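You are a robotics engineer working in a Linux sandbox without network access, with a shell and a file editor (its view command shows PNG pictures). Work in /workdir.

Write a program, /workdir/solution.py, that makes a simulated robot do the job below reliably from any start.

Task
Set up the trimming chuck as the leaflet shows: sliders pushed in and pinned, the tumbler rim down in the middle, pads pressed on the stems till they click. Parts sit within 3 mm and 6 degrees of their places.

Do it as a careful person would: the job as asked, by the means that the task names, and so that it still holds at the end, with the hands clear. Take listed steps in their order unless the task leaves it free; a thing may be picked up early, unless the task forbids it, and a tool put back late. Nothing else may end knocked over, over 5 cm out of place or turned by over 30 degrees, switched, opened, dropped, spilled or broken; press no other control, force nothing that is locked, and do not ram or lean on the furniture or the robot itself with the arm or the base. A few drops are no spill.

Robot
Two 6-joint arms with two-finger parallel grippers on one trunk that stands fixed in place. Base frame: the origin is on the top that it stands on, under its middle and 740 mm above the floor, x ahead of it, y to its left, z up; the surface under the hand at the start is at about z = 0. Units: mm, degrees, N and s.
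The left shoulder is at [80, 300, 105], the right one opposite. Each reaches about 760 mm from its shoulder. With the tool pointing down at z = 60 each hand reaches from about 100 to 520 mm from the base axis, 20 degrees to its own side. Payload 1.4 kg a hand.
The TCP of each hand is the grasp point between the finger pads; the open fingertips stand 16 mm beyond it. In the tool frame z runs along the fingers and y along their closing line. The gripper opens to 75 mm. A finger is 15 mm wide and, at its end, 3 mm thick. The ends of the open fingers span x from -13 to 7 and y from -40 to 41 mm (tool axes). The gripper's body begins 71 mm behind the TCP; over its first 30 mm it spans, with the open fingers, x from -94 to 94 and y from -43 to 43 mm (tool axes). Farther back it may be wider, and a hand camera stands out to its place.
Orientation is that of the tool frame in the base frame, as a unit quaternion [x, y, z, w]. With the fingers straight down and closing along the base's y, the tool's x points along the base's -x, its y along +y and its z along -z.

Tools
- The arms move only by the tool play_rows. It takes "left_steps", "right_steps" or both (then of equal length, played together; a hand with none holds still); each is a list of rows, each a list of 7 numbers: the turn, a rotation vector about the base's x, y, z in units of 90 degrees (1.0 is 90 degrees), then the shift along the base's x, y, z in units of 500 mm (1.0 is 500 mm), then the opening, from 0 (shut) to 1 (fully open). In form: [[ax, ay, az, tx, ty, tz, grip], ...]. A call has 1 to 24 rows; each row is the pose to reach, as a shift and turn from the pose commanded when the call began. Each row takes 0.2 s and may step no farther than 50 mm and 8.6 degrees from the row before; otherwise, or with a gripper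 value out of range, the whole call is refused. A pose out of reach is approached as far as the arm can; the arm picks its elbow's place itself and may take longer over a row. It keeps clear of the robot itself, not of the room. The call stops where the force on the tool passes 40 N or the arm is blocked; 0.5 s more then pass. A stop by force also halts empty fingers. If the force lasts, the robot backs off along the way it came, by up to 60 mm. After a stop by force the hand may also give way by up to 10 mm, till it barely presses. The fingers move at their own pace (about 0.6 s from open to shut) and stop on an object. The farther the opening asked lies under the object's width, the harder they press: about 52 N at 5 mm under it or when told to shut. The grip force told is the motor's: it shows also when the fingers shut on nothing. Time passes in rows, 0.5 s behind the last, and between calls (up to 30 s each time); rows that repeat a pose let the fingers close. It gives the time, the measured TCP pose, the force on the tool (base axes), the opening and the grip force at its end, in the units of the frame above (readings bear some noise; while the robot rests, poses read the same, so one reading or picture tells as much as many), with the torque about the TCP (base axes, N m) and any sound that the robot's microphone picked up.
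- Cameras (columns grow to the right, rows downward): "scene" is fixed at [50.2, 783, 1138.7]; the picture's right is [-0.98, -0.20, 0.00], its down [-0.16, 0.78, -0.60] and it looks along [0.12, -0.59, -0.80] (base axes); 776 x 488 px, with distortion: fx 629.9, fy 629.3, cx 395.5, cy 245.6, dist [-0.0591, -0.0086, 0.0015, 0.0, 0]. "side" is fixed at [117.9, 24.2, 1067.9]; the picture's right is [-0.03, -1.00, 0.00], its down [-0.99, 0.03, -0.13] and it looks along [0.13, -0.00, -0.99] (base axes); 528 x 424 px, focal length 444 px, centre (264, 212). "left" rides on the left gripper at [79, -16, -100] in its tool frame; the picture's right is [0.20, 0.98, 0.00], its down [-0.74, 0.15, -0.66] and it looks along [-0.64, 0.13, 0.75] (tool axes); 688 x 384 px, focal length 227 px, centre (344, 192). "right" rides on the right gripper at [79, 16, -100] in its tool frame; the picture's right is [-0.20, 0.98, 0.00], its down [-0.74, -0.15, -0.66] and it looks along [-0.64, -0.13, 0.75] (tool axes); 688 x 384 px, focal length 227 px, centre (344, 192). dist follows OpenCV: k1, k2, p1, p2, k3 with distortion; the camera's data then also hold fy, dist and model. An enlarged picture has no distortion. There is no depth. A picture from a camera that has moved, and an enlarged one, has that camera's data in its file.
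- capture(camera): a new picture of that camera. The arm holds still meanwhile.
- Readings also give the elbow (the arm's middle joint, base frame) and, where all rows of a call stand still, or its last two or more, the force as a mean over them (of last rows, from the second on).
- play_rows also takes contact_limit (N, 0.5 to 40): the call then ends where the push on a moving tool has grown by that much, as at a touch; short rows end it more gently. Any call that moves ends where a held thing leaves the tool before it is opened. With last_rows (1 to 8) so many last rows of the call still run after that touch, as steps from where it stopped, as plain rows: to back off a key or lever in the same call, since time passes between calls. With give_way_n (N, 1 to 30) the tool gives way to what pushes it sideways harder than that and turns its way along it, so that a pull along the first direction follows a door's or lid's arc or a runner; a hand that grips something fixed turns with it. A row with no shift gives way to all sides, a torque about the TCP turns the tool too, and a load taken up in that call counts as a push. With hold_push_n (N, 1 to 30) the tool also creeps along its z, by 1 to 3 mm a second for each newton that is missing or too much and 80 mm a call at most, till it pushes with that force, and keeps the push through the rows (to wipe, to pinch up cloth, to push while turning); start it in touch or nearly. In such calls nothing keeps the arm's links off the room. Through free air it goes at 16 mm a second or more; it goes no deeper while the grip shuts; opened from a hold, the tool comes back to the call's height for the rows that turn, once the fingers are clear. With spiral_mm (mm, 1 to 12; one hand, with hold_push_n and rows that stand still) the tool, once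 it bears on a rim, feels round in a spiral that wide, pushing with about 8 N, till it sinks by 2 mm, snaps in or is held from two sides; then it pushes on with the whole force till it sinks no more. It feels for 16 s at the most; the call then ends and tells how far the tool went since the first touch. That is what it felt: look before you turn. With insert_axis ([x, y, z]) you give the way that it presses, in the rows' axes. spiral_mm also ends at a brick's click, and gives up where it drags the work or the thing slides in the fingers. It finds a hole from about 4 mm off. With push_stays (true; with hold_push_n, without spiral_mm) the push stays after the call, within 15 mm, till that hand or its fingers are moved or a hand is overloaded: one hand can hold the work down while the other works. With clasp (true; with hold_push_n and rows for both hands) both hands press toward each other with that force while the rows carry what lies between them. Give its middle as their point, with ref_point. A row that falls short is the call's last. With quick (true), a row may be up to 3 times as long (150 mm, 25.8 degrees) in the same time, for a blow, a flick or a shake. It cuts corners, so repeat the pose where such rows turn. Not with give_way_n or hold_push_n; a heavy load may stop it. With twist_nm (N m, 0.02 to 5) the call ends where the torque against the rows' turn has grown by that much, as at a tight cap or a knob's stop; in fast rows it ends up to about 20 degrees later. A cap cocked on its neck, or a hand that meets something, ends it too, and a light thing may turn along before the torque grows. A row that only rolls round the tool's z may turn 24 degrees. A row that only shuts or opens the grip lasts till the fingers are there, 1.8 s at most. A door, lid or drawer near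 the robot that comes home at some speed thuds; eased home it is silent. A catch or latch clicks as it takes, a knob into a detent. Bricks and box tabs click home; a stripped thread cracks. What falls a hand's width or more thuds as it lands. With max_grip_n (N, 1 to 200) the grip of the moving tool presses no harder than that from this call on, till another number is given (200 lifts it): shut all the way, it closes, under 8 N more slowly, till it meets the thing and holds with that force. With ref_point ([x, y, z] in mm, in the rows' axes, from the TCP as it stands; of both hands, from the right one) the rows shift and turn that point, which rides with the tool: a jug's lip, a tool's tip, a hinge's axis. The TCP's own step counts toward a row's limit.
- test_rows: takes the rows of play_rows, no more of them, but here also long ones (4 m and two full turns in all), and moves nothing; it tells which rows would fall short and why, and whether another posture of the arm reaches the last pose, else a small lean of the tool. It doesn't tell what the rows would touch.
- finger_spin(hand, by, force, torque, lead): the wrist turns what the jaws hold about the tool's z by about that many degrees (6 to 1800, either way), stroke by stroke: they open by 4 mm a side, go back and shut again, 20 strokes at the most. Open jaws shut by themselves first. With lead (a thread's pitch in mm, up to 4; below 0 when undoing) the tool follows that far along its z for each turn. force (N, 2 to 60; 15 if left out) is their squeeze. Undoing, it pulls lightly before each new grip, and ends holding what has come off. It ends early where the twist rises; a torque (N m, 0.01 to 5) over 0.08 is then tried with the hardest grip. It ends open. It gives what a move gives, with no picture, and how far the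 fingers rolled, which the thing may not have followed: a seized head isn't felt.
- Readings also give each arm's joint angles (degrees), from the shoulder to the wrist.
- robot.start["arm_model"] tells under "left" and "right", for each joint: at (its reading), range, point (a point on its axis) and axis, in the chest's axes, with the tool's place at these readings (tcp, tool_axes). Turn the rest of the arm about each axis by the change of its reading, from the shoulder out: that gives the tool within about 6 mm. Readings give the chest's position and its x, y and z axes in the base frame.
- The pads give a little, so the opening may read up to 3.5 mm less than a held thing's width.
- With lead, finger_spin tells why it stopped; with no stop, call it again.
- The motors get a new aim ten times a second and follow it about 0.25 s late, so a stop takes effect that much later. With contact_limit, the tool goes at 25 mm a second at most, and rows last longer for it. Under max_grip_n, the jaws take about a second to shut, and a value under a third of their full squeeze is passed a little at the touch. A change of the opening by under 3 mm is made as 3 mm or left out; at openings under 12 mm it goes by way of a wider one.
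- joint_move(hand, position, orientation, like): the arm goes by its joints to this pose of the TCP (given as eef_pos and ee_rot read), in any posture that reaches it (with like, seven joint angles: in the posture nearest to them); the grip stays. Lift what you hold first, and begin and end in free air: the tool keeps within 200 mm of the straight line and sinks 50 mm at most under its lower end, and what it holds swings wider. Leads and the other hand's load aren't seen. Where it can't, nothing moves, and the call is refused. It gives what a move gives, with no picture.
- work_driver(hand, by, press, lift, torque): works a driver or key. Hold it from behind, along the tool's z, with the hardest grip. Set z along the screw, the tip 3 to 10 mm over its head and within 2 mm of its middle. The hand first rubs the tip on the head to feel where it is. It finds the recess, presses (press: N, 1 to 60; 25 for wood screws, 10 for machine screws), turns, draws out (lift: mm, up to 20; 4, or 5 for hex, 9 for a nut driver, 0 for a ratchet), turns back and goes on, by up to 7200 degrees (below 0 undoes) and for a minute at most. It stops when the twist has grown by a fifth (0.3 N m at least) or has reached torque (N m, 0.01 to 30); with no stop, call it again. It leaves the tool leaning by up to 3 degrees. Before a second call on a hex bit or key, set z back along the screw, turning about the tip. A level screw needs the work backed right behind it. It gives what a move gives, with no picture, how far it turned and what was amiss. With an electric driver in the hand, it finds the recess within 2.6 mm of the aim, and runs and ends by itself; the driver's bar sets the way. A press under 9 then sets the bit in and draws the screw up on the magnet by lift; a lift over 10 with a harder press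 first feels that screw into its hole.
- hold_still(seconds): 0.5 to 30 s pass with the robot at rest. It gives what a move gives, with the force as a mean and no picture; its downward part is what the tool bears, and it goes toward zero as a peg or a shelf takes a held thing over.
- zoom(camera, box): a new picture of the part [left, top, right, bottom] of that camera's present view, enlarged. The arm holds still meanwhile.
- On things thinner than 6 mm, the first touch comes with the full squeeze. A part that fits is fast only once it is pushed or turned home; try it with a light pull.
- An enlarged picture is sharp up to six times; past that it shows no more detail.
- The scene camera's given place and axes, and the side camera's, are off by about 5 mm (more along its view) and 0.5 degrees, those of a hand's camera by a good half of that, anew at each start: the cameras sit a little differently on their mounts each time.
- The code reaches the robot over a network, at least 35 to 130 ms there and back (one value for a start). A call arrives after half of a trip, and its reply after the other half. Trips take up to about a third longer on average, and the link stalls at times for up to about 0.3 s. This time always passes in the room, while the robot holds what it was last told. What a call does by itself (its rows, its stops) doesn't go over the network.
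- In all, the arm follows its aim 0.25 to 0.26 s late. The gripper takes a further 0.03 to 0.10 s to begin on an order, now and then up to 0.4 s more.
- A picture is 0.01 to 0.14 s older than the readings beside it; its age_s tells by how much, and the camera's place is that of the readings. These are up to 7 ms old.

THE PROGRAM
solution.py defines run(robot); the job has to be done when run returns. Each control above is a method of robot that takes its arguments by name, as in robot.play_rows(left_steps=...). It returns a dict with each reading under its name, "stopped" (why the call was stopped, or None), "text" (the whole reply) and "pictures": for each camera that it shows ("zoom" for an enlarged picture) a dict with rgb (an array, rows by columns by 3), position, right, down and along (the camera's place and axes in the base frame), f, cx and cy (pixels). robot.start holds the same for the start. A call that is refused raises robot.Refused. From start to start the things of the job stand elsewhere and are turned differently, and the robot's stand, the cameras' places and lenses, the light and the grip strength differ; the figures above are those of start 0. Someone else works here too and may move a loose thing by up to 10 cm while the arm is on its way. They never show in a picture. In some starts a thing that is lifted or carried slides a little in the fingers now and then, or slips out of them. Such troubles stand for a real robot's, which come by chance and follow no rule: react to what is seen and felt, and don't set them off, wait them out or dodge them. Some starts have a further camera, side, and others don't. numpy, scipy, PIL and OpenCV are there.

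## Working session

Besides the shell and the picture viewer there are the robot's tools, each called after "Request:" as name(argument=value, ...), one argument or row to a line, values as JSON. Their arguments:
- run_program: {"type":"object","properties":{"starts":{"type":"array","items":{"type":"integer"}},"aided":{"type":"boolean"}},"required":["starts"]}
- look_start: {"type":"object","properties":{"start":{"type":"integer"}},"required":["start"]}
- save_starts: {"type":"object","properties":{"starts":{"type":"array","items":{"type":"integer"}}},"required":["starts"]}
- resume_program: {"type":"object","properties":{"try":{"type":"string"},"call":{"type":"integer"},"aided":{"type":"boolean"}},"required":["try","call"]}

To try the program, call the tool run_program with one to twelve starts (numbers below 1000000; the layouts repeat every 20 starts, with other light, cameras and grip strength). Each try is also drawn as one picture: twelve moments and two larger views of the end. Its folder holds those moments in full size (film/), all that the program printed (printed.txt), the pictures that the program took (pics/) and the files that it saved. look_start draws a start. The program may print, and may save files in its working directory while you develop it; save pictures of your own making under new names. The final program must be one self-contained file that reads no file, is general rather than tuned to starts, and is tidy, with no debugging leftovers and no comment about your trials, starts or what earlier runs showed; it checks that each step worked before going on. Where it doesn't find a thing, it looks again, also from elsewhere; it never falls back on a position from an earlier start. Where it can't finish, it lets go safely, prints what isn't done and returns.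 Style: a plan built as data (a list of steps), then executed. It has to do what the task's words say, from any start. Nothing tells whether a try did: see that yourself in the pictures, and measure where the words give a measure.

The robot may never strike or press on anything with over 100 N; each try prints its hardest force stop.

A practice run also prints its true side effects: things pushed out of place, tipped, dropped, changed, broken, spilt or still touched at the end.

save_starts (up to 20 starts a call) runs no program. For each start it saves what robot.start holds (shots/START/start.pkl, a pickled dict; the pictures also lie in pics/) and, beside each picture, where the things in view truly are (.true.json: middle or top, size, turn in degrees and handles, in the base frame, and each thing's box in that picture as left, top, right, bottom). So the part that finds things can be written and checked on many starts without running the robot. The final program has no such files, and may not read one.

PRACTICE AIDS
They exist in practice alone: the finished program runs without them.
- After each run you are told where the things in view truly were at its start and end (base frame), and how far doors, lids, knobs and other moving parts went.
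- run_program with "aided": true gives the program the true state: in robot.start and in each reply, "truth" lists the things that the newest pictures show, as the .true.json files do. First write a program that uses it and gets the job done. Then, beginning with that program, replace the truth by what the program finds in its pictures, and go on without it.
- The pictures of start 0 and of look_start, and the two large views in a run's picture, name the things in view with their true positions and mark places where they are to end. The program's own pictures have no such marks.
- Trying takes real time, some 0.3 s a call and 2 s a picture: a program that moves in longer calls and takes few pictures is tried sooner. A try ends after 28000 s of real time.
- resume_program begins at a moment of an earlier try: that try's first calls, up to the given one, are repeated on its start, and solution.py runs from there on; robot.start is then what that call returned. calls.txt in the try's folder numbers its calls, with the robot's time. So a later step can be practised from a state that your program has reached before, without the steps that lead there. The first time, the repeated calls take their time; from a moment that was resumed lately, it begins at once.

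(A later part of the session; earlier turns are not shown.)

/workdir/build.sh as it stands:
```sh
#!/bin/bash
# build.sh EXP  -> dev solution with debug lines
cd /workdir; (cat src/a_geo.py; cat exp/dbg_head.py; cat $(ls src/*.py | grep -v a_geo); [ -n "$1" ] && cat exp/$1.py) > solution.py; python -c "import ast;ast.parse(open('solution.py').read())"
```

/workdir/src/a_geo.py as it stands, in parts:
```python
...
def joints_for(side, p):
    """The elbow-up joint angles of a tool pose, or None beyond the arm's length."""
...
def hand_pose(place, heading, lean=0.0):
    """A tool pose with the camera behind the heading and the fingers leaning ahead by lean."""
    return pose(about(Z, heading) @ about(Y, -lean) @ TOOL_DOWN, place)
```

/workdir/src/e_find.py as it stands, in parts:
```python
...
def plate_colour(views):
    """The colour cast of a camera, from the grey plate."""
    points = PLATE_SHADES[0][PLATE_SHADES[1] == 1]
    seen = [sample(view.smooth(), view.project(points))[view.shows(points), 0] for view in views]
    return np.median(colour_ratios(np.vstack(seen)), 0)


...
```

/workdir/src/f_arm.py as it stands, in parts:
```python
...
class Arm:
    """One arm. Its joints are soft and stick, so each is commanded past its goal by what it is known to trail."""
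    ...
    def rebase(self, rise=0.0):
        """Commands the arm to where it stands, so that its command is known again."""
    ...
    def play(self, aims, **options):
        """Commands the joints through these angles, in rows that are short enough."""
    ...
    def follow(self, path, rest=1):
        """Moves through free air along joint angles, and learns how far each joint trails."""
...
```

```bash
cd /workdir && cat src/f_arm.py src/g_room.py src/h_cell.py exp/e5.py exp/dbg_head.py tools/env.py tools/det.py tools/col.py tools/lay.py
```

```text
# ---------------------------------------------------------------- moving an arm

class Setback(Exception):
    """A move that didn't go as meant; the step that made it may be tried again."""


class Arm:
    """One arm. Its joints are soft and stick, so each is commanded past its goal by what it is known to trail."""

    STIFFNESS = np.array([80, 80, 80, 10, 10, 10.0])
    FRICTION = np.radians([0.25, 0.6, 0.6, 0.4, 0.4, 0.35])

    def __init__(self, robot, side):
        self.robot, self.side = robot, side
        self.calibration = Calibration(side)
        self.trim = np.eye(4)
        self.grip = FULL_OPENING
        self.load = None
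        self.heard = []
        self.sag, self.friction, self.sense = np.zeros(6), self.FRICTION.copy(), np.zeros(6)
        self.lag_doubt = np.tile(np.diag(np.radians([0.6, 0.2]) ** 2), (6, 1, 1))
        self.read(robot.start)
        self.aim = self.q

    def read(self, reply):
        told = pose(Rotation.from_quat(reply[self.side + "_ee_rot"]).as_matrix(), reply[self.side + "_eef_pos"])
        q = joints_for(self.side, told)
        self.q = self.q if q is None else q
        self.opening = reply[self.side + "_opening"]
        self.force = np.array(reply[self.side + "_ft_force"])
        self.reply = reply

    def tool(self, q=None):
        return self.trim @ self.calibration.links(self.q if q is None else q)[2]

    def camera(self):
        return self.tool() @ self.calibration.mount

    def joints(self, tool):
        """The readings for a tool pose, or None where the arm can't take it."""
        q = self.calibration.joints(inverse(self.trim) @ tool)
        return q if slack(self.side, q) > 1.5 else None

    def line(self, start, end, step=10):
        """Readings along a straight move of the tool, or None."""
        distance, degrees = apart(start, end)
        count = int(max(distance / step, degrees / 4)) + 1
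        path = [self.joints(between(start, end, (k + 1) / count)) for k in range(count)]
        return None if any(q is None for q in path) else path

    def rebase(self, rise=0.0):
        """Commands the arm to where it stands, so that its command is known again."""
        told = tool_at(self.side, self.q + self.sag - np.radians([0, rise, 0, 0, 0, 0]))
        try:
            self.read(self.robot.joint_move(hand=self.side, position=told[:3, 3].tolist(),
                                            orientation=Rotation.from_matrix(told[:3, :3]).as_quat().tolist()))
        except self.robot.Refused:
            print(f"The {self.side} arm goes on from its last command.")
        self.aim = joints_for(self.side, told)

    def play(self, aims, **options):
        """Commands the joints through these angles, in rows that are short enough."""
        limits = JOINT_RANGE[self.side]
        rows, last = [], self.aim
        for aim in np.clip(aims, limits[:, 0], limits[:, 1]):
            distance, degrees = apart(tool_at(self.side, last), tool_at(self.side, aim))
            count = int(max(distance / 36, degrees / 6.5, abs(aim - last).max() / 0.12)) + 1
            rows += list(np.linspace(last, aim, count + 1)[1:])
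            last = aim
        for first in range(0, len(rows), 24):
            start = tool_at(self.side, self.aim)
            steps = [[*turn_vector(p @ inverse(start)) / (math.pi / 2), *(p[:3, 3] - start[:3, 3]) / 500,
                      self.grip / FULL_OPENING] for p in (tool_at(self.side, row) for row in rows[first:first + 24])]
            self.read(self.robot.play_rows(**{self.side + "_steps": np.array(steps).tolist()}, **options))
            self.aim = rows[first:first + 24][-1]
            if self.reply["stopped"]:
                reason = self.reply["stopped"]
                self.rebase()
                raise Setback(f"the {self.side} arm was stopped: {reason}")

    def follow(self, path, rest=1):
        """Moves through free air along joint angles, and learns how far each joint trails."""
        aims, before, last = [], self.q, self.q
        for q in path:
            moving = abs(q - last) > np.radians(0.12)
            self.sense = np.where(moving, np.sign(q - last), self.sense)
            last = np.where(moving, q, last)
            aims.append(q + self.sag + self.friction * self.sense * np.where(last == before, 0.5, 1))
        self.play(aims + aims[-1:] * rest)
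        self.learn_lag(self.q - before)

    def learn_lag(self, travel):
        """A Kalman step for each joint's sag and friction, from how far it ended behind its command."""
        for j in range(6):
            self.lag_doubt[j, 0, 0] += (0.015 * np.linalg.norm(travel)) ** 2 + np.radians(0.06) ** 2
            terms = np.array([1, self.sense[j]])
            miss = self.aim[j] - self.q[j] - terms @ (self.sag[j], self.friction[j])
            if abs(travel[j]) > np.radians(0.2) or miss * self.sense[j] > 0:
                spread = self.lag_doubt[j] @ terms
                gain = spread / (terms @ spread + np.radians(0.17) ** 2)
                self.sag[j] += gain[0] * miss
                self.friction[j] = max(self.friction[j] + gain[1] * miss, np.radians(0.1))
                self.lag_doubt[j] -= np.outer(gain, spread)

    def glide(self, goal, step=10, rest=1):
        path = self.line(self.tool(), goal, step)
        if path is None:
            raise Setback(f"the {self.side} arm can't reach")
        self.follow(path, rest)

    def set_grip(self, opening, **options):
        self.grip = float(np.clip(opening, 0, FULL_OPENING))
        self.play([self.aim] * 3, **options)

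    def jacobian(self, point):
        """How each joint shifts a point that rides with the tool (mm a radian), and how it turns the tool."""
        points, axes, _ = self.calibration.links(self.q)
        return np.cross(axes, point - points).T, axes.T

    def lead_for(self, force, point):
        """How far to command each joint past its place so that the tool pushes at a point with a force."""
        return self.jacobian(point)[0].T @ force / 1000 / self.STIFFNESS


# ---------------------------------------------------------------- keeping clear

class Obstacles:
    """Placed shapes that an arm has to keep clear of."""

    def __init__(self, placed):
        self.planes, middles, halves = [], [], []
        for shape, at, grown in placed:
            for block in shape.blocks:
                normals = block.planes[:, :3] @ at[:3, :3].T
                self.planes.append((normals, block.planes[:, 3] - normals @ at[:3, 3] - grown))
                corners = carry(at, block.corners)
                middles.append((corners.max(0) + corners.min(0)) / 2)
                halves.append((corners.max(0) - corners.min(0)) / 2 + grown)
        self.middles, self.halves = np.array(middles), np.array(halves)

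    def room(self, points, needs, enough=12.0):
        """The least room that any point has beyond what it needs, counted up to enough."""
        reach = needs.max() + enough
        low, high = points.min(0), points.max(0)
        near = (abs(self.middles - (low + high) / 2) < self.halves + (high - low) / 2 + reach).all(1)
        for k in np.flatnonzero(near):
            normals, offsets = self.planes[k]
            gaps = np.maximum((abs(points - self.middles[k]) - self.halves[k]).max(1), -50) - needs
            close = gaps < enough
            if close.any():
                enough = min(enough, np.maximum((points[close] @ normals.T + offsets).max(1) - needs[close], gaps[close]).min())
        return enough

    def hand_room(self, arm, q, opening, load=None, enough=12.0):
        """The room round an arm at these readings, and round what it carries (points in the tool frame)."""
        (_, shoulder, elbow, knuckle, wrist, _), axes, tool = arm.calibration.links(q)
        points, needs = hand_skin(arm.side, round(opening))
        points = carry(tool, points)
        for group in (points[:, 2] < 60, points[:, 2] >= 60):
            if group.any():
                enough = self.room(points[group], needs[group], enough)
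        along = np.clip((points[::8] - shoulder) @ (elbow - shoulder) / UPPER_ARM ** 2, 0, 1)
        enough = min(enough, np.linalg.norm(points[::8] - shoulder - np.outer(along, elbow - shoulder), axis=1).min() - 50)
        limbs = np.vstack([np.linspace(elbow, knuckle, 7), wrist, wrist + 45 * axes[4]])
        enough = self.room(limbs, np.full(len(limbs), 48.0), enough)
        if load is not None:
            enough = self.room(carry(tool, load), np.ones(len(load)), enough)
        return enough


def route(arm, goal, obstacles):
    """Joint angles that lead an arm, with what it holds, to the goal through free air; None where none are found."""
    opening, load = max(arm.grip, arm.opening), arm.load and arm.load.skin_in_hand()
    room = functools.partial(obstacles.hand_room, arm, opening=opening, load=load)
    margins = {id(q): min(room(q) - 1, 10) for q in (arm.q, goal)}
    verdicts = {}

    def clear(a, b):
        if (id(a), id(b)) not in verdicts:
            count = int((abs(b - a) * (450, 450, 350, 250, 200, 130)).sum() / 18) + 1
            shares = sorted((np.arange(count) + 1) / count, key=lambda share: -(round(share * count) & -round(share * count)))
            verdicts[id(a), id(b)] = all(
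                room(a + share * (b - a)) >= min(10, margins.get(id(a), 10) + share * count, margins.get(id(b), 10) + (1 - share) * count)
                for share in shares)
        return verdicts[id(a), id(b)]

    def raised(q):
        lifts = [(0, 0, 0), (-7, 0, 3), (-14, 0, 6), (-18, 12, 4), (-24, 0, 8), (-30, 18, 4), (-38, 8, 8)]
        limits = JOINT_RANGE[arm.side] + [0.05, -0.05]
        return [q] + [np.clip(q + np.radians([0, *lift, 0, 0]), *limits.T) for lift in lifts[1:]]

    ups, downs = raised(arm.q), raised(goal)
    for i, k in sorted(itertools.product(range(len(ups)), repeat=2), key=lambda pair: max(pair) + sum(pair)):
        corners = [arm.q] + ups[1:][i - 1:i] + downs[1:][k - 1:k] + [goal]
        if all(clear(a, b) for a, b in zip(corners, corners[1:])):
            return corners[1:]
    return None


# ---------------------------------------------------------------- the robot at its table

UNSEEN = Shape([box((-300, 170), (-480, 480), (0, 98))])
PARKED = {"left": np.radians([30, -22, 20, -24, 0, 0]), "right": np.radians([-30, -22, 20, -24, 0, 0])}
FIRST_VIEWS = [(320, 90, 45), (300, 200, 30), (270, 40, 55), (350, 150, 60), (230, 150, 30), (300, 0, 70)]


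class Cell:
    """The arms, and what is known of the things on the table."""

    def __init__(self, robot):
        self.robot = robot
        self.arms = [Arm(robot, "left"), Arm(robot, "right")]
        self.parts = []
        self.leaflet = None
        self.wary = True

    def obstacles(self, without=()):
        feet = [arm.calibration.foot() * [1, 1, 0] for arm in self.arms if arm.calibration.sightings]
        placed = [(TABLE, HERE, 0), (FIXTURE, HERE, 0), (RING, HERE, 0)]
        base = next(arm.calibration.base for arm in self.arms if arm.calibration.sightings)
        placed += [(ARM_BASE, pose(base[:3, :3], foot), 0) for foot in feet]
        placed.append((CAMERA_POLE, pose(None, np.mean(feet, 0) - 60 * base[:3, 0] if len(feet) == 2 else base[:3, 3]), 0))
        placed.append((LEAFLET, pose(None, (145, 0, 0)) if self.leaflet is None else self.leaflet, 4))
        placed += [(part.kind.shape, part.at, part.doubt) for part in self.parts if not part.holder and part not in without]
        return Obstacles(placed + [(UNSEEN, HERE, 0)] * self.wary)

    def travel(self, arm, goal, rest=1):
        """Takes an arm through free air to these readings; the other arm makes way first."""
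        for other in self.arms:
            if other is not arm and abs(other.q - PARKED[other.side]).max() > 0.1:
                self.swing(other, PARKED[other.side], 0)
        self.swing(arm, goal, rest)

    def swing(self, arm, goal, rest):
        path = route(arm, goal, self.obstacles())
        if path is None:
            raise Setback(f"no free way for the {arm.side} arm")
        arm.trim = HERE
        arm.follow(path, rest)

    def screens(self, arm, without=None):
        placed = [(hand_shape(round(arm.opening)), arm.tool(), 1.0)]
        return placed + [(part.kind.shape, part.place(), 0.5) for part in self.parts if part is not without]

    def picture(self, arm, box=None):
        if box is None:
            view = View(self.robot.capture(camera=arm.side)["pictures"][arm.side])
        else:
            view = View(self.robot.zoom(camera=arm.side, box=box)["pictures"]["zoom"])
        view.camera, view.screens = arm.camera(), self.screens(arm)
        return view

    def close_up(self, arm, wide, points):
        """An enlarged picture of the part of a wide one that holds these points."""
        pixels = wide.project(points)
        size = np.array([wide.width, wide.height])
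        half = size * np.clip((np.ptp(pixels, axis=0) / size).max() * 0.6, 1 / 12, 0.5)
        middle = np.clip((pixels.min(0) + pixels.max(0)) / 2, half, size - half)
        return self.picture(arm, np.r_[middle - half, middle + half].round().astype(int).tolist())

    def look(self, arm, closely=None):
        """A wide picture, and an enlarged one of some points if asked; the fixture in them tells where the hand is."""
        views = [self.picture(arm)]
        if closely is not None:
            views.append(self.close_up(arm, views[0], closely))
        guess = views[0].camera
        prior = np.linalg.inv(4 * arm.calibration.doubt(arm.q))
        for reaches in ([5, 3, 2], [12, 9, 6, 4, 3, 2]):
            fit = fit_edges(FIXTURE, HERE, views[:1], prior, reaches, guess[:3, 3])
            if fit.support > 0.68:
                break
        else:
            start = climb(functools.partial(shade_match, views[0], PLATE_SHADES), HERE, guess[:3, 3], 1.5, 5)
            other = fit_edges(FIXTURE, start, views[:1], prior / 4, [6, 4, 3, 2], guess[:3, 3], HERE)
            fit = other if other.count > max(400, 1.2 * fit.count) else fit
        if fit.count > 80 and fit.support > 0.55:
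            if closely is not None:
                fit = fit_edges(FIXTURE, fit.at, views, prior, [4, 2.5], guess[:3, 3], HERE)
            camera = inverse(fit.at) @ guess
            arm.calibration.learn(arm.q, camera, fit.information)
            arm.trim = camera @ inverse(arm.calibration.camera(arm.q)[0])
            for view in views:
                view.camera, view.screens, view.fixed = camera, self.screens(arm), True
        LOG.append(dict(what='look',side=arm.side,q=arm.q,views=views,fit=fit,guess=guess,reply=arm.reply,tool=arm.tool()))  #DBG
        return views

    def vantage(self, point, distance, arms=None, avoid=()):
        """An arm, and readings at which its camera sees the point from about this far below the tool."""
        options = []
        for arm, heading, lean in itertools.product(arms or self.arms, range(0, 360, 15), (-15, -5, 5, 15, 25, 35)):
            tool = hand_pose(point, heading, lean)
            for farther in (0, 25, 50):
                q = arm.joints(shifted(tool, -(distance + farther) * tool[:3, 2]))
                if q is not None and not any(apart(arm.tool(q), other)[1] < 40 for other in avoid):
                    cost = abs(q - arm.q).sum() + abs(q[5]) / 2 + abs(lean) / 12 + farther / 20 + 2 / slack(arm.side, q)
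                    options.append((cost + 1.5 * (abs(arm.q - PARKED[arm.side]).max() < 0.1), arm, q))
        obstacles = self.obstacles()
        for _, arm, q in sorted(options, key=lambda option: option[0])[:120]:
            if obstacles.hand_room(arm, q, arm.grip) >= 8:
                return arm, q
        return None, None

    def meet_fixture(self, arm):
        """Finds the fixture with an arm's camera, and learns how the arm and the camera truly stand."""
        s = 1 if arm.side == "left" else -1
        for x, y, heading in FIRST_VIEWS:
            arm.follow([joints_for(arm.side, hand_pose((x, s * y, 155), -s * heading, 8))])
            fit = find_fixture(self.picture(arm))
            if fit.support > 0.62 and fit.count > 600:
                break
        else:
            raise Setback("the chuck plate was not found")
        camera = inverse(fit.at) @ arm.camera()
        yaw = about(Z, -math.degrees(math.atan2(fit.at[1, 0], fit.at[0, 0])))
        arm.calibration.restart(pose(yaw, -yaw @ fit.at[:3, 3] * [1, 1, 0]))
        arm.calibration.learn(arm.q, camera, fit.information)
        wides, fingers = [], []
        for point in (None, (-40, 70 * s, 28), (30, 10 * s, 28), (-70, -10 * s, 28)):
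            if point is not None:
                q = self.vantage(point, 115, [arm], [view.camera @ inverse(arm.calibration.mount) for view in wides])[1]
                if q is None:
                    continue
                self.swing(arm, q, 1)
            wide, close = self.look(arm, carry(arm.tool(), box((7,), (-52, 52), (-25, 25))))
            wides.append(wide)
            close = copy.copy(close)
            close.camera, close.screens = camera_mount(arm.side), []
            fingers.append(close)
            fit = find_fingers(fingers)
            arm.calibration.mount = inverse(fit.at) @ camera_mount(arm.side)
            arm.calibration.solve()
        print('fingers %.2f'%fit.support,(inverse(fit.at)@camera_mount(arm.side))[:3,3]-camera_mount(arm.side)[:3,3])  #DBG
        if fit.support < 0.5:
            raise Setback(f"the {arm.side} camera doesn't show its fingers")
        return wides
def run(robot):
    try: main(robot)
    finally: dump_log()
def main(robot):
    t0=time.process_time()
    cell=Cell(robot); L,R=cell.arms
    for a in (R,L):
        q0=a.q; a.rebase(4); print(np.degrees(a.aim-a.q),end=' '); a.play([a.aim]*2); print(np.degrees(a.aim-a.q),end=' '); a.follow([PARKED[a.side]],0)
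    wides=cell.meet_fixture(L); cell.swing(L,PARKED['left'],0)
    wides+=cell.meet_fixture(R)
    F=find_leaflet(wides); cell.leaflet=F.at
    print('leaf %.2f'%F.support,F.count,F.at[:3,3],np.degrees(turn_vector(F.at))[2].round(1),'feet',L.calibration.foot(),R.calibration.foot())
    for arm,pts in((R,[(-190,-190),(-60,-270),(120,-270)]),(L,[(-150,130),(-40,240),(120,200)])):
        for p in pts:
            a,q=cell.vantage((*p,12),125,[arm])
            if a is None: print('none',p); continue
            cell.travel(a,q); cell.look(a)
    for l in LOG: print('%.2f/%.0f'%(l['fit'].support,apart(l['guess'],l['views'][0].camera)[0]),end=' ')
    print(np.degrees(L.sag),np.degrees(R.sag),time.process_time()-t0,L.reply['time_s'])
import pickle,time,sys
np.set_printoptions(precision=2,suppress=True,linewidth=200)
LOG=[]
def dump_log():
    out=[]
    for l in LOG:
        l=dict(l)
        if 'views' in l: l['views']=[dict(jpg=cv2.imencode('.png',v.rgb)[1],f=v.f,cx=v.cx,cy=v.cy,camera=v.camera,fixed=v.fixed) for v in l['views']]
        if 'fit' in l: l['fit']=vars(l['fit'])
        if 'reply' in l: l['reply']={k:v for k,v in l['reply'].items() if k!='pictures'}
        out.append(l)
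    pickle.dump(out,open('log.pkl','wb'))
import glob,time,json,sys,os
LOG=[]
for f in sorted(glob.glob('/workdir/src/*.py')): exec(compile(open(f).read(),f,'exec'))
exec(open('/workdir/tools/dbg.py').read())
def rd(r,s): return pose(Rotation.from_quat(r[s+'_ee_rot']).as_matrix(),r[s+'_eef_pos'])
def mkview(d):
    v=View.__new__(View); v.rgb=cv2.imdecode(d['jpg'],1); v.f,v.cx,v.cy,v.camera,v.fixed=d['f'],d['cx'],d['cy'],d['camera'],d['fixed']; v.told=v.camera
    v.height,v.width=v.rgb.shape[:2]; v.screens=[]; v.layers={}; return v
def load(run):
    lg=pickle.load(open(glob.glob(f'/workdir/runs/{run}*/log.pkl')[0],'rb'))
    for l in lg:
        if 'views' in l:
            l['views']=[mkview(d) for d in l['views']]
            if 'tool' in l:
                for v in l['views']: v.screens=[(hand_shape(round(l['reply'][l['side']+'_opening'])),l['tool'],1.0)]
    return lg
exec(open('tools/col.py').read().split("if __name__")[0])
ims=[]
for run,s in [('010',7),('010',9),('010',12),('010',17),('010',19),('010',6),('009',20),('009',23)]:
  lg=load(f'{run}_start{s}'); T=truth(s); t0=time.time()
  cast={sd:plate_colour([l['views'][0] for l in lg if l['side']==sd][:4]) for sd in('left','right')}
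  leaf=find_leaflet([l['views'][0] for l in lg[:8]]).at; out=[]
  for i,l in enumerate(lg):
    v=l['views'][0]; v.cast=cast[l['side']]; v.screens.append((LEAFLET,leaf,0)); items=[]
    for kind in KINDS:
        if kind.tint is None: continue
        for px in patches(kind,v):
            at,m=recognise(kind,v,px,3); c=carry(at,kind.shape.middle)
            n,ct,t=min([x for x in T if x[0]==kind.name],key=lambda x:np.linalg.norm(x[1]-c))
            out.append((kind.name,m,np.linalg.norm(ct-c),angle(at[:3,2],Z),t['tilt'],i)); items.append((kind.shape,at))
    if s==int(sys.argv[1]): v.screens=v.screens[:1]; ims.append(overlay(v,items,label=str(i)))
  print(s,'%.1f s'%(time.time()-t0),len(out),'good',sum(o[2]<4 and abs(o[3]-o[4])<12 for o in out),'lowgood',np.array([o[1] for o in out if o[2]<4 and abs(o[3]-o[4])<12 and o[1]<.7]))
  print('   ',' '.join('%s#%d:%.2f,%.0fmm,%.0f/%d'%(o[0][:3],o[5],*o[1:5]) for o in out if not(o[2]<4 and abs(o[3]-o[4])<12)))
grid(ims[2:14],3,'v/a.png',.9)
exec(open('tools/env.py').read())
def truth(s):
    T={}
    for f in glob.glob(f'shots/{s%20}/pics/*.true.json'):
        for t in json.load(open(f))['things']: T[(t['name'],tuple(t['centre']))]=t
    pc=np.array([t for t in T.values() if t['name']=='chuck plate'][0]['centre'])*[1,1,0]
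    return [(t['name'].split()[-1],np.array(t['centre'])-pc,t) for t in T.values()]
if __name__=='__main__':
  V=[]
  for s in range(20):
    st=pickle.load(open(f'shots/{s}/start.pkl','rb'))
    for side in('left','right'):
        v=View(st['pictures'][side]); v.screens=[(hand_shape(75),rd(st,side),3)]; F=find_fixture(v)
        if F.support>.62 and F.count>300 and abs(F.at[0,0]-1)<.1:
            v.camera=inverse(F.at)@v.camera; v.screens=[(hand_shape(75),inverse(F.at)@rd(st,side),5)]; v.layers={}; V.append((s,v))
  for s in (20,23): V+=[(s,l['views'][0]) for l in load(f'009_start{s}') if l['views'][0].fixed]
  print([s for s,v in V])
  pickle.dump([(s,vars(v)|dict(screens=[(75,v.screens[0][1])])) for s,v in V],open('v/views0.pkl','wb'))
import json,glob,pickle,sys
for s in [int(a) for a in sys.argv[1:]]:
    T={}
    for f in glob.glob(f'shots/{s}/pics/*.true.json'):
        for t in json.load(open(f))['things']:
            if 'size' not in t: print(t); continue
            T[(t['name'],tuple(t['centre']))]=t
    st=pickle.load(open(f'shots/{s}/start.pkl','rb'))
    print('---',s,'side' in st['pictures'] and st['pictures']['side']['position'])
    names=sorted(set(k[0] for k in T))
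    for n in names:
        if n in('chuck board',):continue
        L=[t for k,t in T.items() if k[0]==n]
        print('  ',n.split()[-1],' '.join('(%d,%d,%d|%d%s)'%(*t['centre'],t['yaw'],(' T%d'%t['tilt'] if t['tilt'] else '')) for t in L))
```

```bash
cd /workdir && sed -i 's/\[view.shows(points), 0\]/[view.shows(points)]/' src/e_find.py && sed -i 's/v.layers={}; return v/v.layers={}; v.cast=np.zeros(2); return v/' tools/env.py && time python tools/det.py 17; cat tools/dbg.py
```

```text
7 15.4 s 56 good 52 lowgood [0.46 0.59 0.68 0.64 0.64 0.42 0.59 0.65]
    sli#1:0.39,30mm,0/0 tum#5:0.11,542mm,0/95 sli#7:0.63,8mm,17/0 sli#11:0.65,20mm,0/0
9 14.0 s 50 good 41 lowgood [0.67 0.59 0.69 0.66 0.66]
    pin#0:0.63,11mm,74/90 sli#1:0.40,30mm,0/0 sli#4:0.64,24mm,18/0 sli#6:0.54,14mm,0/0 pin#6:0.50,24mm,0/90 pad#7:0.16,39mm,0/0 sli#11:0.57,6mm,147/0 sli#11:0.83,2mm,88/0 pin#12:0.63,33mm,57/90
12 15.2 s 55 good 49 lowgood [0.67 0.54 0.67 0.47 0.69 0.6 ]
    sli#0:0.61,8mm,0/0 tum#0:0.79,14mm,0/0 sli#1:0.66,21mm,18/0 sli#5:0.58,13mm,99/24 sli#7:0.59,8mm,0/24 sli#8:0.62,13mm,18/24
17 13.0 s 51 good 44 lowgood [0.59 0.7  0.67]
    sli#0:0.77,5mm,118/28 sli#1:0.41,6mm,19/17 sli#1:0.39,19mm,15/28 sli#2:0.41,21mm,28/28 sli#11:0.55,5mm,0/17 pin#12:0.79,7mm,22/0 sli#13:0.43,20mm,22/28
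19 14.7 s 50 good 42 lowgood [0.7  0.62 0.7  0.68 0.53 0.62]
    tum#0:0.34,16mm,97/16 sli#1:0.33,39mm,25/0 sli#2:0.66,5mm,0/0 pad#2:0.78,28mm,0/0 sli#3:0.63,20mm,14/0 tum#6:0.51,7mm,176/16 tum#8:0.79,17mm,178/16 pin#10:0.83,25mm,0/0
6 13.6 s 48 good 39 lowgood [0.62 0.69 0.68 0.67 0.69 0.64 0.67 0.7  0.63]
    tum#0:0.78,12mm,14/0 tum#3:0.69,13mm,10/0 pad#4:0.85,3mm,144/36 sli#6:0.71,7mm,150/0 sli#6:0.61,15mm,19/0 tum#6:0.62,16mm,0/0 pad#6:0.52,4mm,87/90 tum#8:0.49,16mm,0/0 sli#11:0.66,6mm,0/0
20 13.5 s 49 good 41 lowgood [0.58 0.63 0.67 0.54 0.69 0.7  0.63 0.67 0.7  0.66 0.66]
    sli#0:0.62,8mm,149/0 tum#2:0.68,15mm,0/0 sli#3:0.81,7mm,0/0 pin#3:0.54,67mm,93/0 pad#3:0.91,8mm,0/0 pad#6:0.22,44mm,38/0 sli#12:0.71,4mm,0/0 sli#12:0.50,8mm,20/0
23 11.9 s 36 good 32 lowgood [0.68 0.63 0.63 0.68 0.69 0.69]
    sli#4:0.71,9mm,16/0 sli#6:0.76,5mm,10/0 sli#7:0.67,11mm,19/0 sli#9:0.78,9mm,151/0
import pickle
from PIL import Image
np.set_printoptions(precision=2,suppress=True,linewidth=200)
def overlay(view,items,scale=1,gain=1.0,label=None):
    im=np.clip((view.rgb/255.)**(1/gain)*255,0,255).astype(np.uint8)
    im=cv2.resize(im,None,fx=scale,fy=scale,interpolation=cv2.INTER_CUBIC)
    for k,(shape,at) in enumerate(items):
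        p,_,_=seen_outline(shape,at,view)
        for u in (view.project(carry(at,p))+0.5)*scale-0.5:
            cv2.circle(im,(int(round(u[0]*16)),int(round(u[1]*16))),10,[(0,255,0),(255,0,255),(0,255,255)][k%3],-1,cv2.LINE_AA,4)
    if label: cv2.putText(im,label,(4,14),0,0.5,(255,255,0),1,cv2.LINE_AA)
    return im
def grid(ims,cols,out,scale=1):
    h=max(i.shape[0] for i in ims);w=max(i.shape[1] for i in ims)
    M=np.zeros((h*((len(ims)+cols-1)//cols),w*cols,3),np.uint8)
    for k,i in enumerate(ims): M[k//cols*h:k//cols*h+i.shape[0],k%cols*w:k%cols*w+i.shape[1]]=i
    if scale!=1: M=cv2.resize(M,None,fx=scale,fy=scale,interpolation=cv2.INTER_AREA)
    Image.fromarray(M).save(out)
real	1m53.543s
user	1m54.368s
sys	0m1.133s
```

View /workdir/v/a.png

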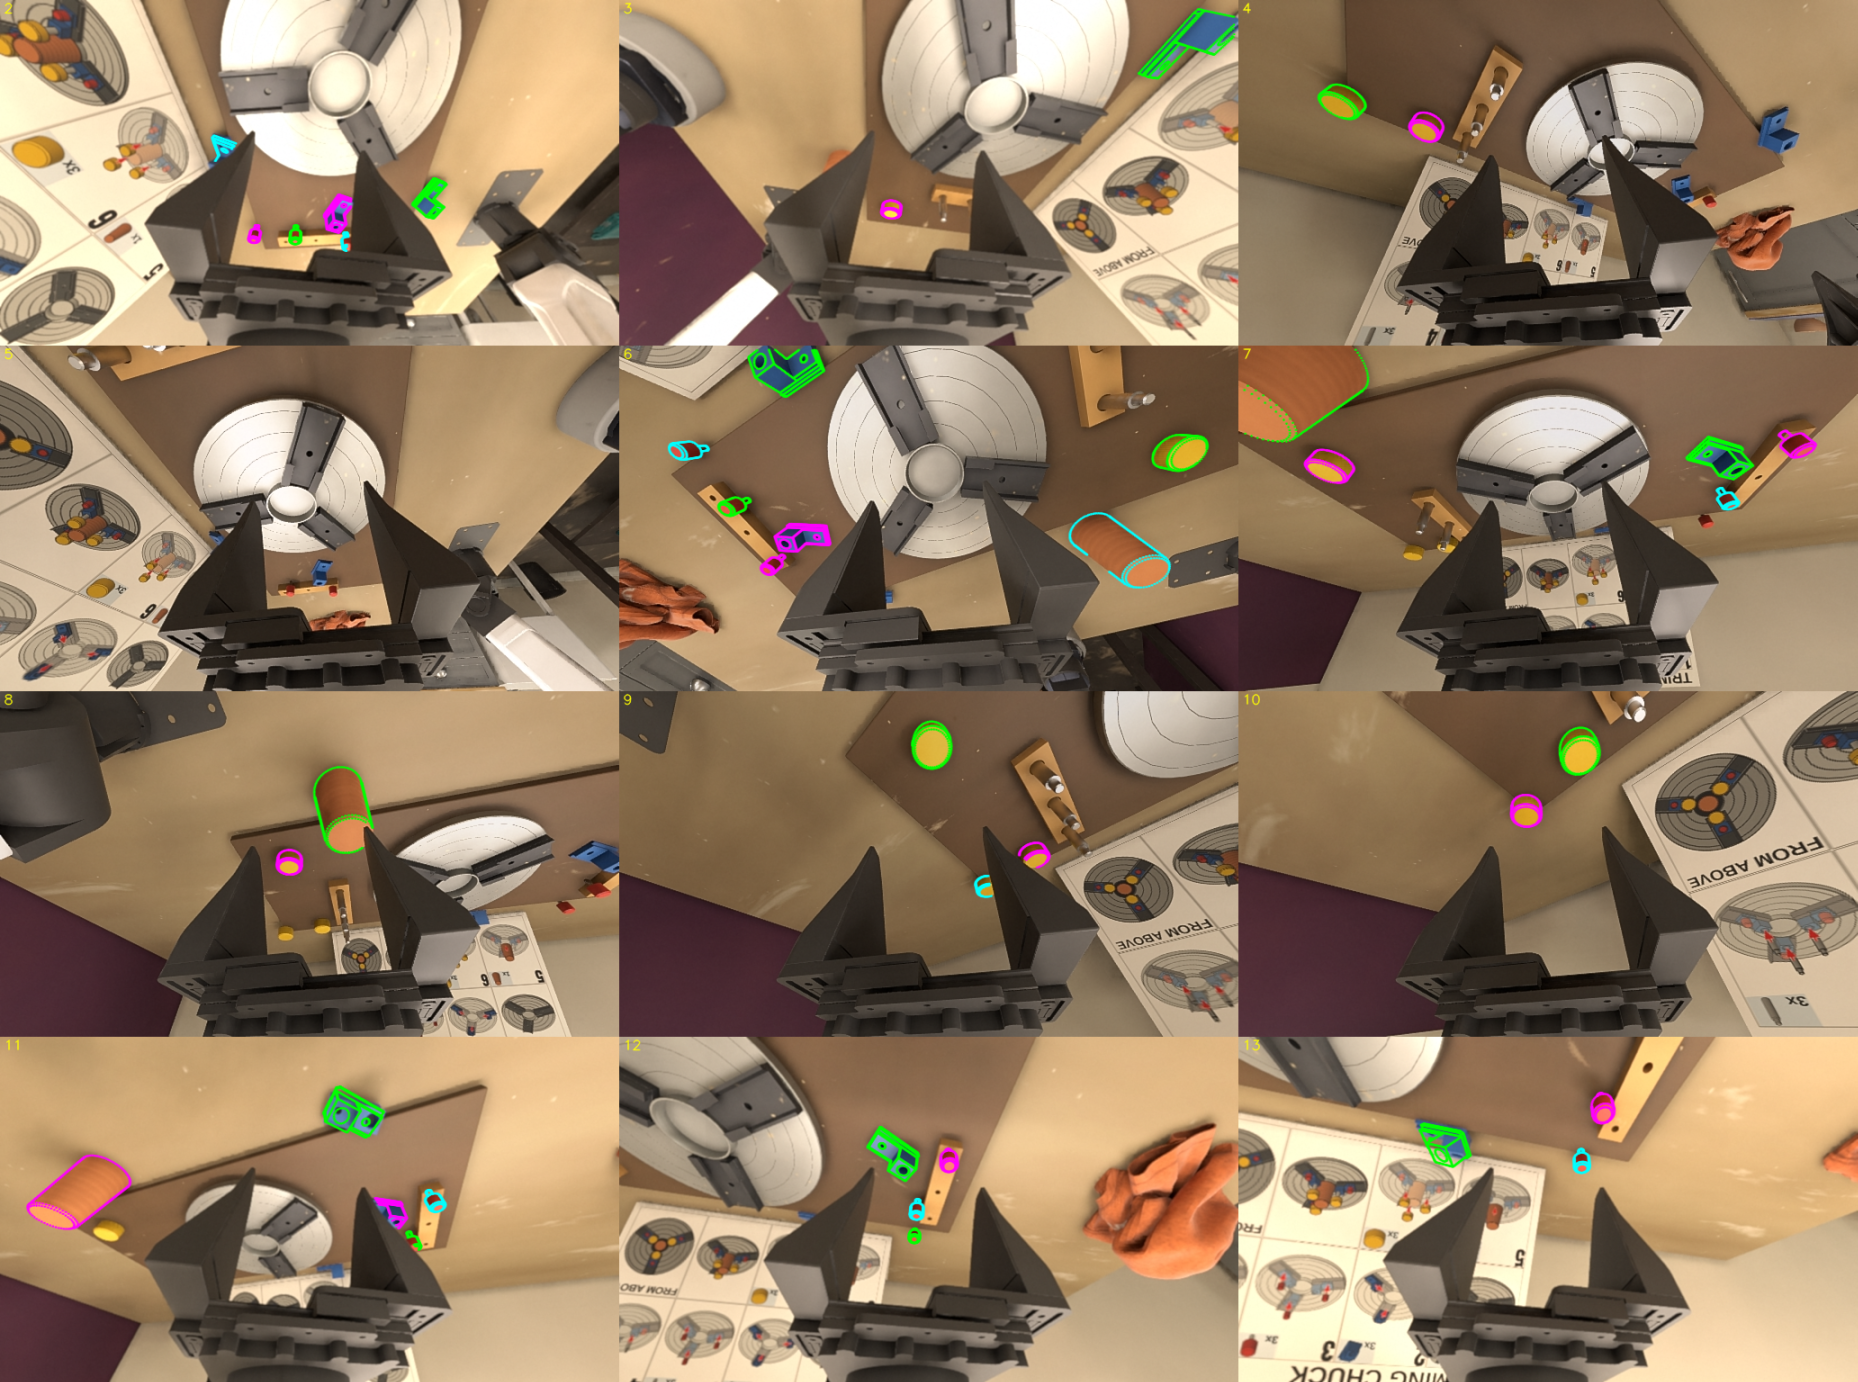

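```bash
cd /workdir && cat > exp/dbg_head.py <<'EOF'
import pickle,time,sys,os
np.set_printoptions(precision=2,suppress=True,linewidth=200)
LOG=[]
CALLS=[]
class Spy:
    def __init__(s,r): s.r=r; s.start=r.start; s.Refused=r.Refused; s.n=0
    def __getattr__(s,name):
        f=getattr(s.r,name)
        def g(**k):
            s.n+=1
            r=f(**k); CALLS.append((s.n,name,{a:b for a,b in k.items() if 'steps' not in a},{a:b for a,b in r.items() if a!='pictures'})); return r
        return g
def dump_log():
    out=[]
    for l in LOG:
        l=dict(l)
        if 'views' in l: l['views']=[dict(jpg=cv2.imencode('.png',v.rgb)[1],f=v.f,cx=v.cx,cy=v.cy,camera=v.camera,fixed=v.fixed,cast=v.cast) for v in l['views']]
        if 'fit' in l: l['fit']=vars(l['fit'])
        if 'reply' in l: l['reply']={k:v for k,v in l['reply'].items() if k!='pictures'}
        out.append(l)
    pickle.dump(out,open('log.pkl','wb')); pickle.dump(CALLS,open('calls.pkl','wb'))
EOF
cat > exp/e6.py <<'EOF'
def run(robot):
    try: main(Spy(robot))
    finally: dump_log()
def main(robot):
    a=Arm(robot,'left'); a.rebase(4)
    q0=joints_for('left',hand_pose((330,200,130),-20,0)); a.follow([q0])
    rng=np.random.default_rng(1)
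    def rec(tag,**k): LOG.append(dict(tag=tag,aim=a.aim.copy(),q=a.q.copy(),reply=a.reply,**k))
    base=a.aim.copy()
    # A: out and back with one fast row, of different sizes
    for amp in (1.5,2.5,4):
        for k in range(12):
            s=np.array([1,1,-1,1,1,1.])*np.radians(amp)*np.array([.6,1,1,1,1,1]); d=np.radians(rng.uniform(-.3,.3,6))
            a.play([base+d-s]*2+[base+d]*2); rec('A%g'%amp)
    # B: decaying dither
    for k in range(12):
        d=np.radians(rng.uniform(-.3,.3,6)); s=np.radians([.25,.8,-.6,.45,.45,.4])
        a.play([base+d+s*m*(-1)**i for i,m in enumerate(np.linspace(3,.6,12))]+[base+d]*1); rec('B')
    # C: slow approach
    for k in range(12):
        d=np.radians(rng.uniform(-.3,.3,6)); s=np.array([.6,1,-1,1,1,1.])*np.radians(2.5)
        a.play([base+d-s]*2+[base+d-s*m for m in np.linspace(.6,0,8)]); rec('C')
    # D: creep in tiny steps
    for k in range(16):
        a.play([a.aim+np.radians(.08)*np.array([1,1,-1,1,1,1.])]); rec('D')
    # E: pulses
    for amp in (.2,.3,.4,.5,.6,.8):
        s=np.array([1,1,-1,1,1,1.]); a.play([base-np.radians(3)*s]*2+[base]*2); rec('E0')
        for k in range(3):
            hold=a.aim; a.play([hold+np.radians(amp)*s,hold]); rec('E%g'%amp)
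    print(a.reply['text'])
EOF
./build.sh e6
```

```text
(no output)
```

Request:
run_program(
  starts=[0,1],
)

```text
start 0: the program ran to its end; ended at 168 s after 102 calls; force stops 0; side effects: none; picture: runs/011_start0/film.png
truly, at the start (base frame, mm): jaw slider middle [448.0, 225.0, 26.0], turned 0.0 degrees; locking pin middle [445.0, 315.0, 30.0], turned -90.0 degrees; jaw stem middle [445.0, -125.0, 42.0], turned -90.0 degrees; jaw slider middle [373.0, 228.0, 26.0], turned 76.0 degrees; locking pin middle [390.0, 315.0, 30.0], turned -90.0 degrees; jaw stem middle [395.0, -125.0, 42.0], turned -90.0 degrees; jaw slider middle [301.0, 224.0, 26.0], turned 36.0 degrees; locking pin middle [335.0, 315.0, 30.0], turned -90.0 degrees; jaw stem middle [345.0, -125.0, 42.0], turned -90.0 degrees; upturned tumbler middle [170.0, -149.0, 43.0], turned 125.0 degrees; jaw pad middle [475.0, -270.0, 17.0], turned 10.0 degrees; jaw pad middle [442.0, -187.0, 22.0], turned 79.0 degrees; jaw pad middle [257.0, -178.0, 22.0], turned -103.0 degrees; chuck plate middle [355.0, 50.0, 28.0], turned -90.0 degrees; chuck board middle [355.0, 50.0, 14.0], turned -90.0 degrees; chuck leaflet middle [629.0, 72.0, 133.0], turned -85.0 degrees
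truly, at the end (base frame, mm): jaw slider middle [448.0, 225.0, 26.0], turned 0.0 degrees; locking pin middle [445.0, 315.0, 30.0], turned -90.0 degrees; jaw stem middle [445.0, -125.0, 42.0], turned -90.0 degrees; jaw slider middle [373.0, 228.0, 26.0], turned 76.0 degrees; locking pin middle [390.0, 315.0, 30.0], turned -90.0 degrees; jaw stem middle [395.0, -125.0, 42.0], turned -90.0 degrees; jaw slider middle [301.0, 224.0, 26.0], turned 36.0 degrees; locking pin middle [335.0, 315.0, 30.0], turned -90.0 degrees; jaw stem middle [345.0, -125.0, 42.0], turned -90.0 degrees; upturned tumbler middle [170.0, -149.0, 43.0], turned 125.0 degrees; jaw pad middle [475.0, -270.0, 17.0], turned 10.0 degrees; jaw pad middle [442.0, -187.0, 22.0], turned 79.0 degrees; jaw pad middle [257.0, -178.0, 22.0], turned -103.0 degrees; chuck plate middle [355.0, 50.0, 28.0], turned -90.0 degrees; chuck board middle [355.0, 50.0, 14.0], turned -90.0 degrees; chuck leaflet middle [629.0, 72.0, 133.0], turned -85.0 degrees
time_s: 167.5
left_eef_pos: [329.4, 201.4, 131.0]
left_ee_rot: [0.175, 0.985, 0.003, 0.002]
left_ft_force: [-0.5, -0.6, 0.0]
left_wrist_torque: [0.05, 0.01, 0.0]
left_opening: 74.9
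left_grip_force: 0.1
left_joint angles: [20.3, 12.7, 0.0, 89.0, 78.1, 90.4, 0.2]
left_elbow: [132.9, 273.1, 363.0]
right_eef_pos: [398.0, -295.3, 124.0]
right_ee_rot: [0.0, 1.0, 0.004, -0.007]
right_ft_force: [0.2, 0.2, 0.4]
right_wrist_torque: [0.0, 0.05, 0.01]
right_opening: 74.9
right_grip_force: 0.1
right_joint angles: [0.5, 25.5, 0.0, 73.6, 81.6, 89.5, 0.5]
right_elbow: [194.2, -299.1, 343.1]
left joints allow a turn about the tool's z of: [120.0, -120.0]
chest position: [0.0, 0.1, 104.9]
chest axes: [[1.0, 0.0, 0.0], [0.0, 1.0, 0.0], [0.0, 0.0, 1.0]]

start 1: the program ran to its end; ended at 170 s after 102 calls; force stops 0; side effects: none; picture: runs/011_start1/film.png
truly, at the start (base frame, mm): jaw slider middle [488.0, 234.0, 26.0], turned -165.0 degrees; locking pin middle [445.0, 315.0, 30.0], turned -90.0 degrees; jaw stem middle [445.0, -125.0, 42.0], turned -90.0 degrees; jaw slider middle [360.0, 225.0, 26.0], turned 0.0 degrees; locking pin middle [390.0, 315.0, 30.0], turned -90.0 degrees; jaw stem middle [395.0, -125.0, 42.0], turned -90.0 degrees; jaw slider middle [244.0, 226.0, 26.0], turned 11.0 degrees; locking pin middle [335.0, 315.0, 30.0], turned -90.0 degrees; jaw stem middle [345.0, -125.0, 42.0], turned -90.0 degrees; upturned tumbler middle [175.0, -100.0, 43.0], turned 138.0 degrees; jaw pad middle [478.0, -255.0, 22.0], turned -180.0 degrees; jaw pad middle [315.0, -259.0, 22.0], turned -73.0 degrees; jaw pad middle [314.0, -205.0, 22.0], turned 90.0 degrees; chuck plate middle [355.0, 50.0, 28.0], turned -90.0 degrees; chuck board middle [355.0, 50.0, 14.0], turned -90.0 degrees; chuck leaflet middle [637.0, 82.0, 133.0], turned -91.0 degrees
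truly, at the end (base frame, mm): jaw slider middle [488.0, 234.0, 26.0], turned -165.0 degrees; locking pin middle [445.0, 315.0, 30.0], turned -90.0 degrees; jaw stem middle [445.0, -125.0, 42.0], turned -90.0 degrees; jaw slider middle [360.0, 225.0, 26.0], turned 0.0 degrees; locking pin middle [390.0, 315.0, 30.0], turned -90.0 degrees; jaw stem middle [395.0, -125.0, 42.0], turned -90.0 degrees; jaw slider middle [244.0, 226.0, 26.0], turned 11.0 degrees; locking pin middle [335.0, 315.0, 30.0], turned -90.0 degrees; jaw stem middle [345.0, -125.0, 42.0], turned -90.0 degrees; upturned tumbler middle [175.0, -100.0, 43.0], turned 138.0 degrees; jaw pad middle [478.0, -255.0, 22.0], turned -180.0 degrees; jaw pad middle [315.0, -259.0, 22.0], turned -73.0 degrees; jaw pad middle [314.0, -205.0, 22.0], turned 90.0 degrees; chuck plate middle [355.0, 50.0, 28.0], turned -90.0 degrees; chuck board middle [355.0, 50.0, 14.0], turned -90.0 degrees; chuck leaflet middle [637.0, 82.0, 133.0], turned -91.0 degrees
time_s: 170.2
left_eef_pos: [328.5, 201.8, 130.2]
left_ee_rot: [0.175, 0.985, 0.005, 0.001]
left_ft_force: [0.4, 0.4, -0.2]
left_wrist_torque: [0.04, -0.01, -0.02]
left_opening: 75.0
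left_grip_force: 0.0
left_joint angles: [20.4, 12.7, 0.0, 89.3, 78.1, 90.6, 0.2]
left_elbow: [133.2, 272.9, 362.8]
right_eef_pos: [397.1, -295.1, 124.3]
right_ee_rot: [0.0, 1.0, 0.004, -0.008]
right_ft_force: [-0.1, 0.7, -0.8]
right_wrist_torque: [0.0, -0.05, 0.02]
right_opening: 75.0
right_grip_force: 0.1
right_joint angles: [0.5, 25.5, 0.0, 73.6, 81.8, 89.5, 0.5]
right_elbow: [193.9, -299.1, 343.1]
left joints allow a turn about the tool's z of: [120.0, -120.0]
chest position: [0.0, -0.1, 104.9]
chest axes: [[1.0, 0.0, 0.0], [0.0, 1.0, 0.0], [0.0, 0.0, 1.0]]
```

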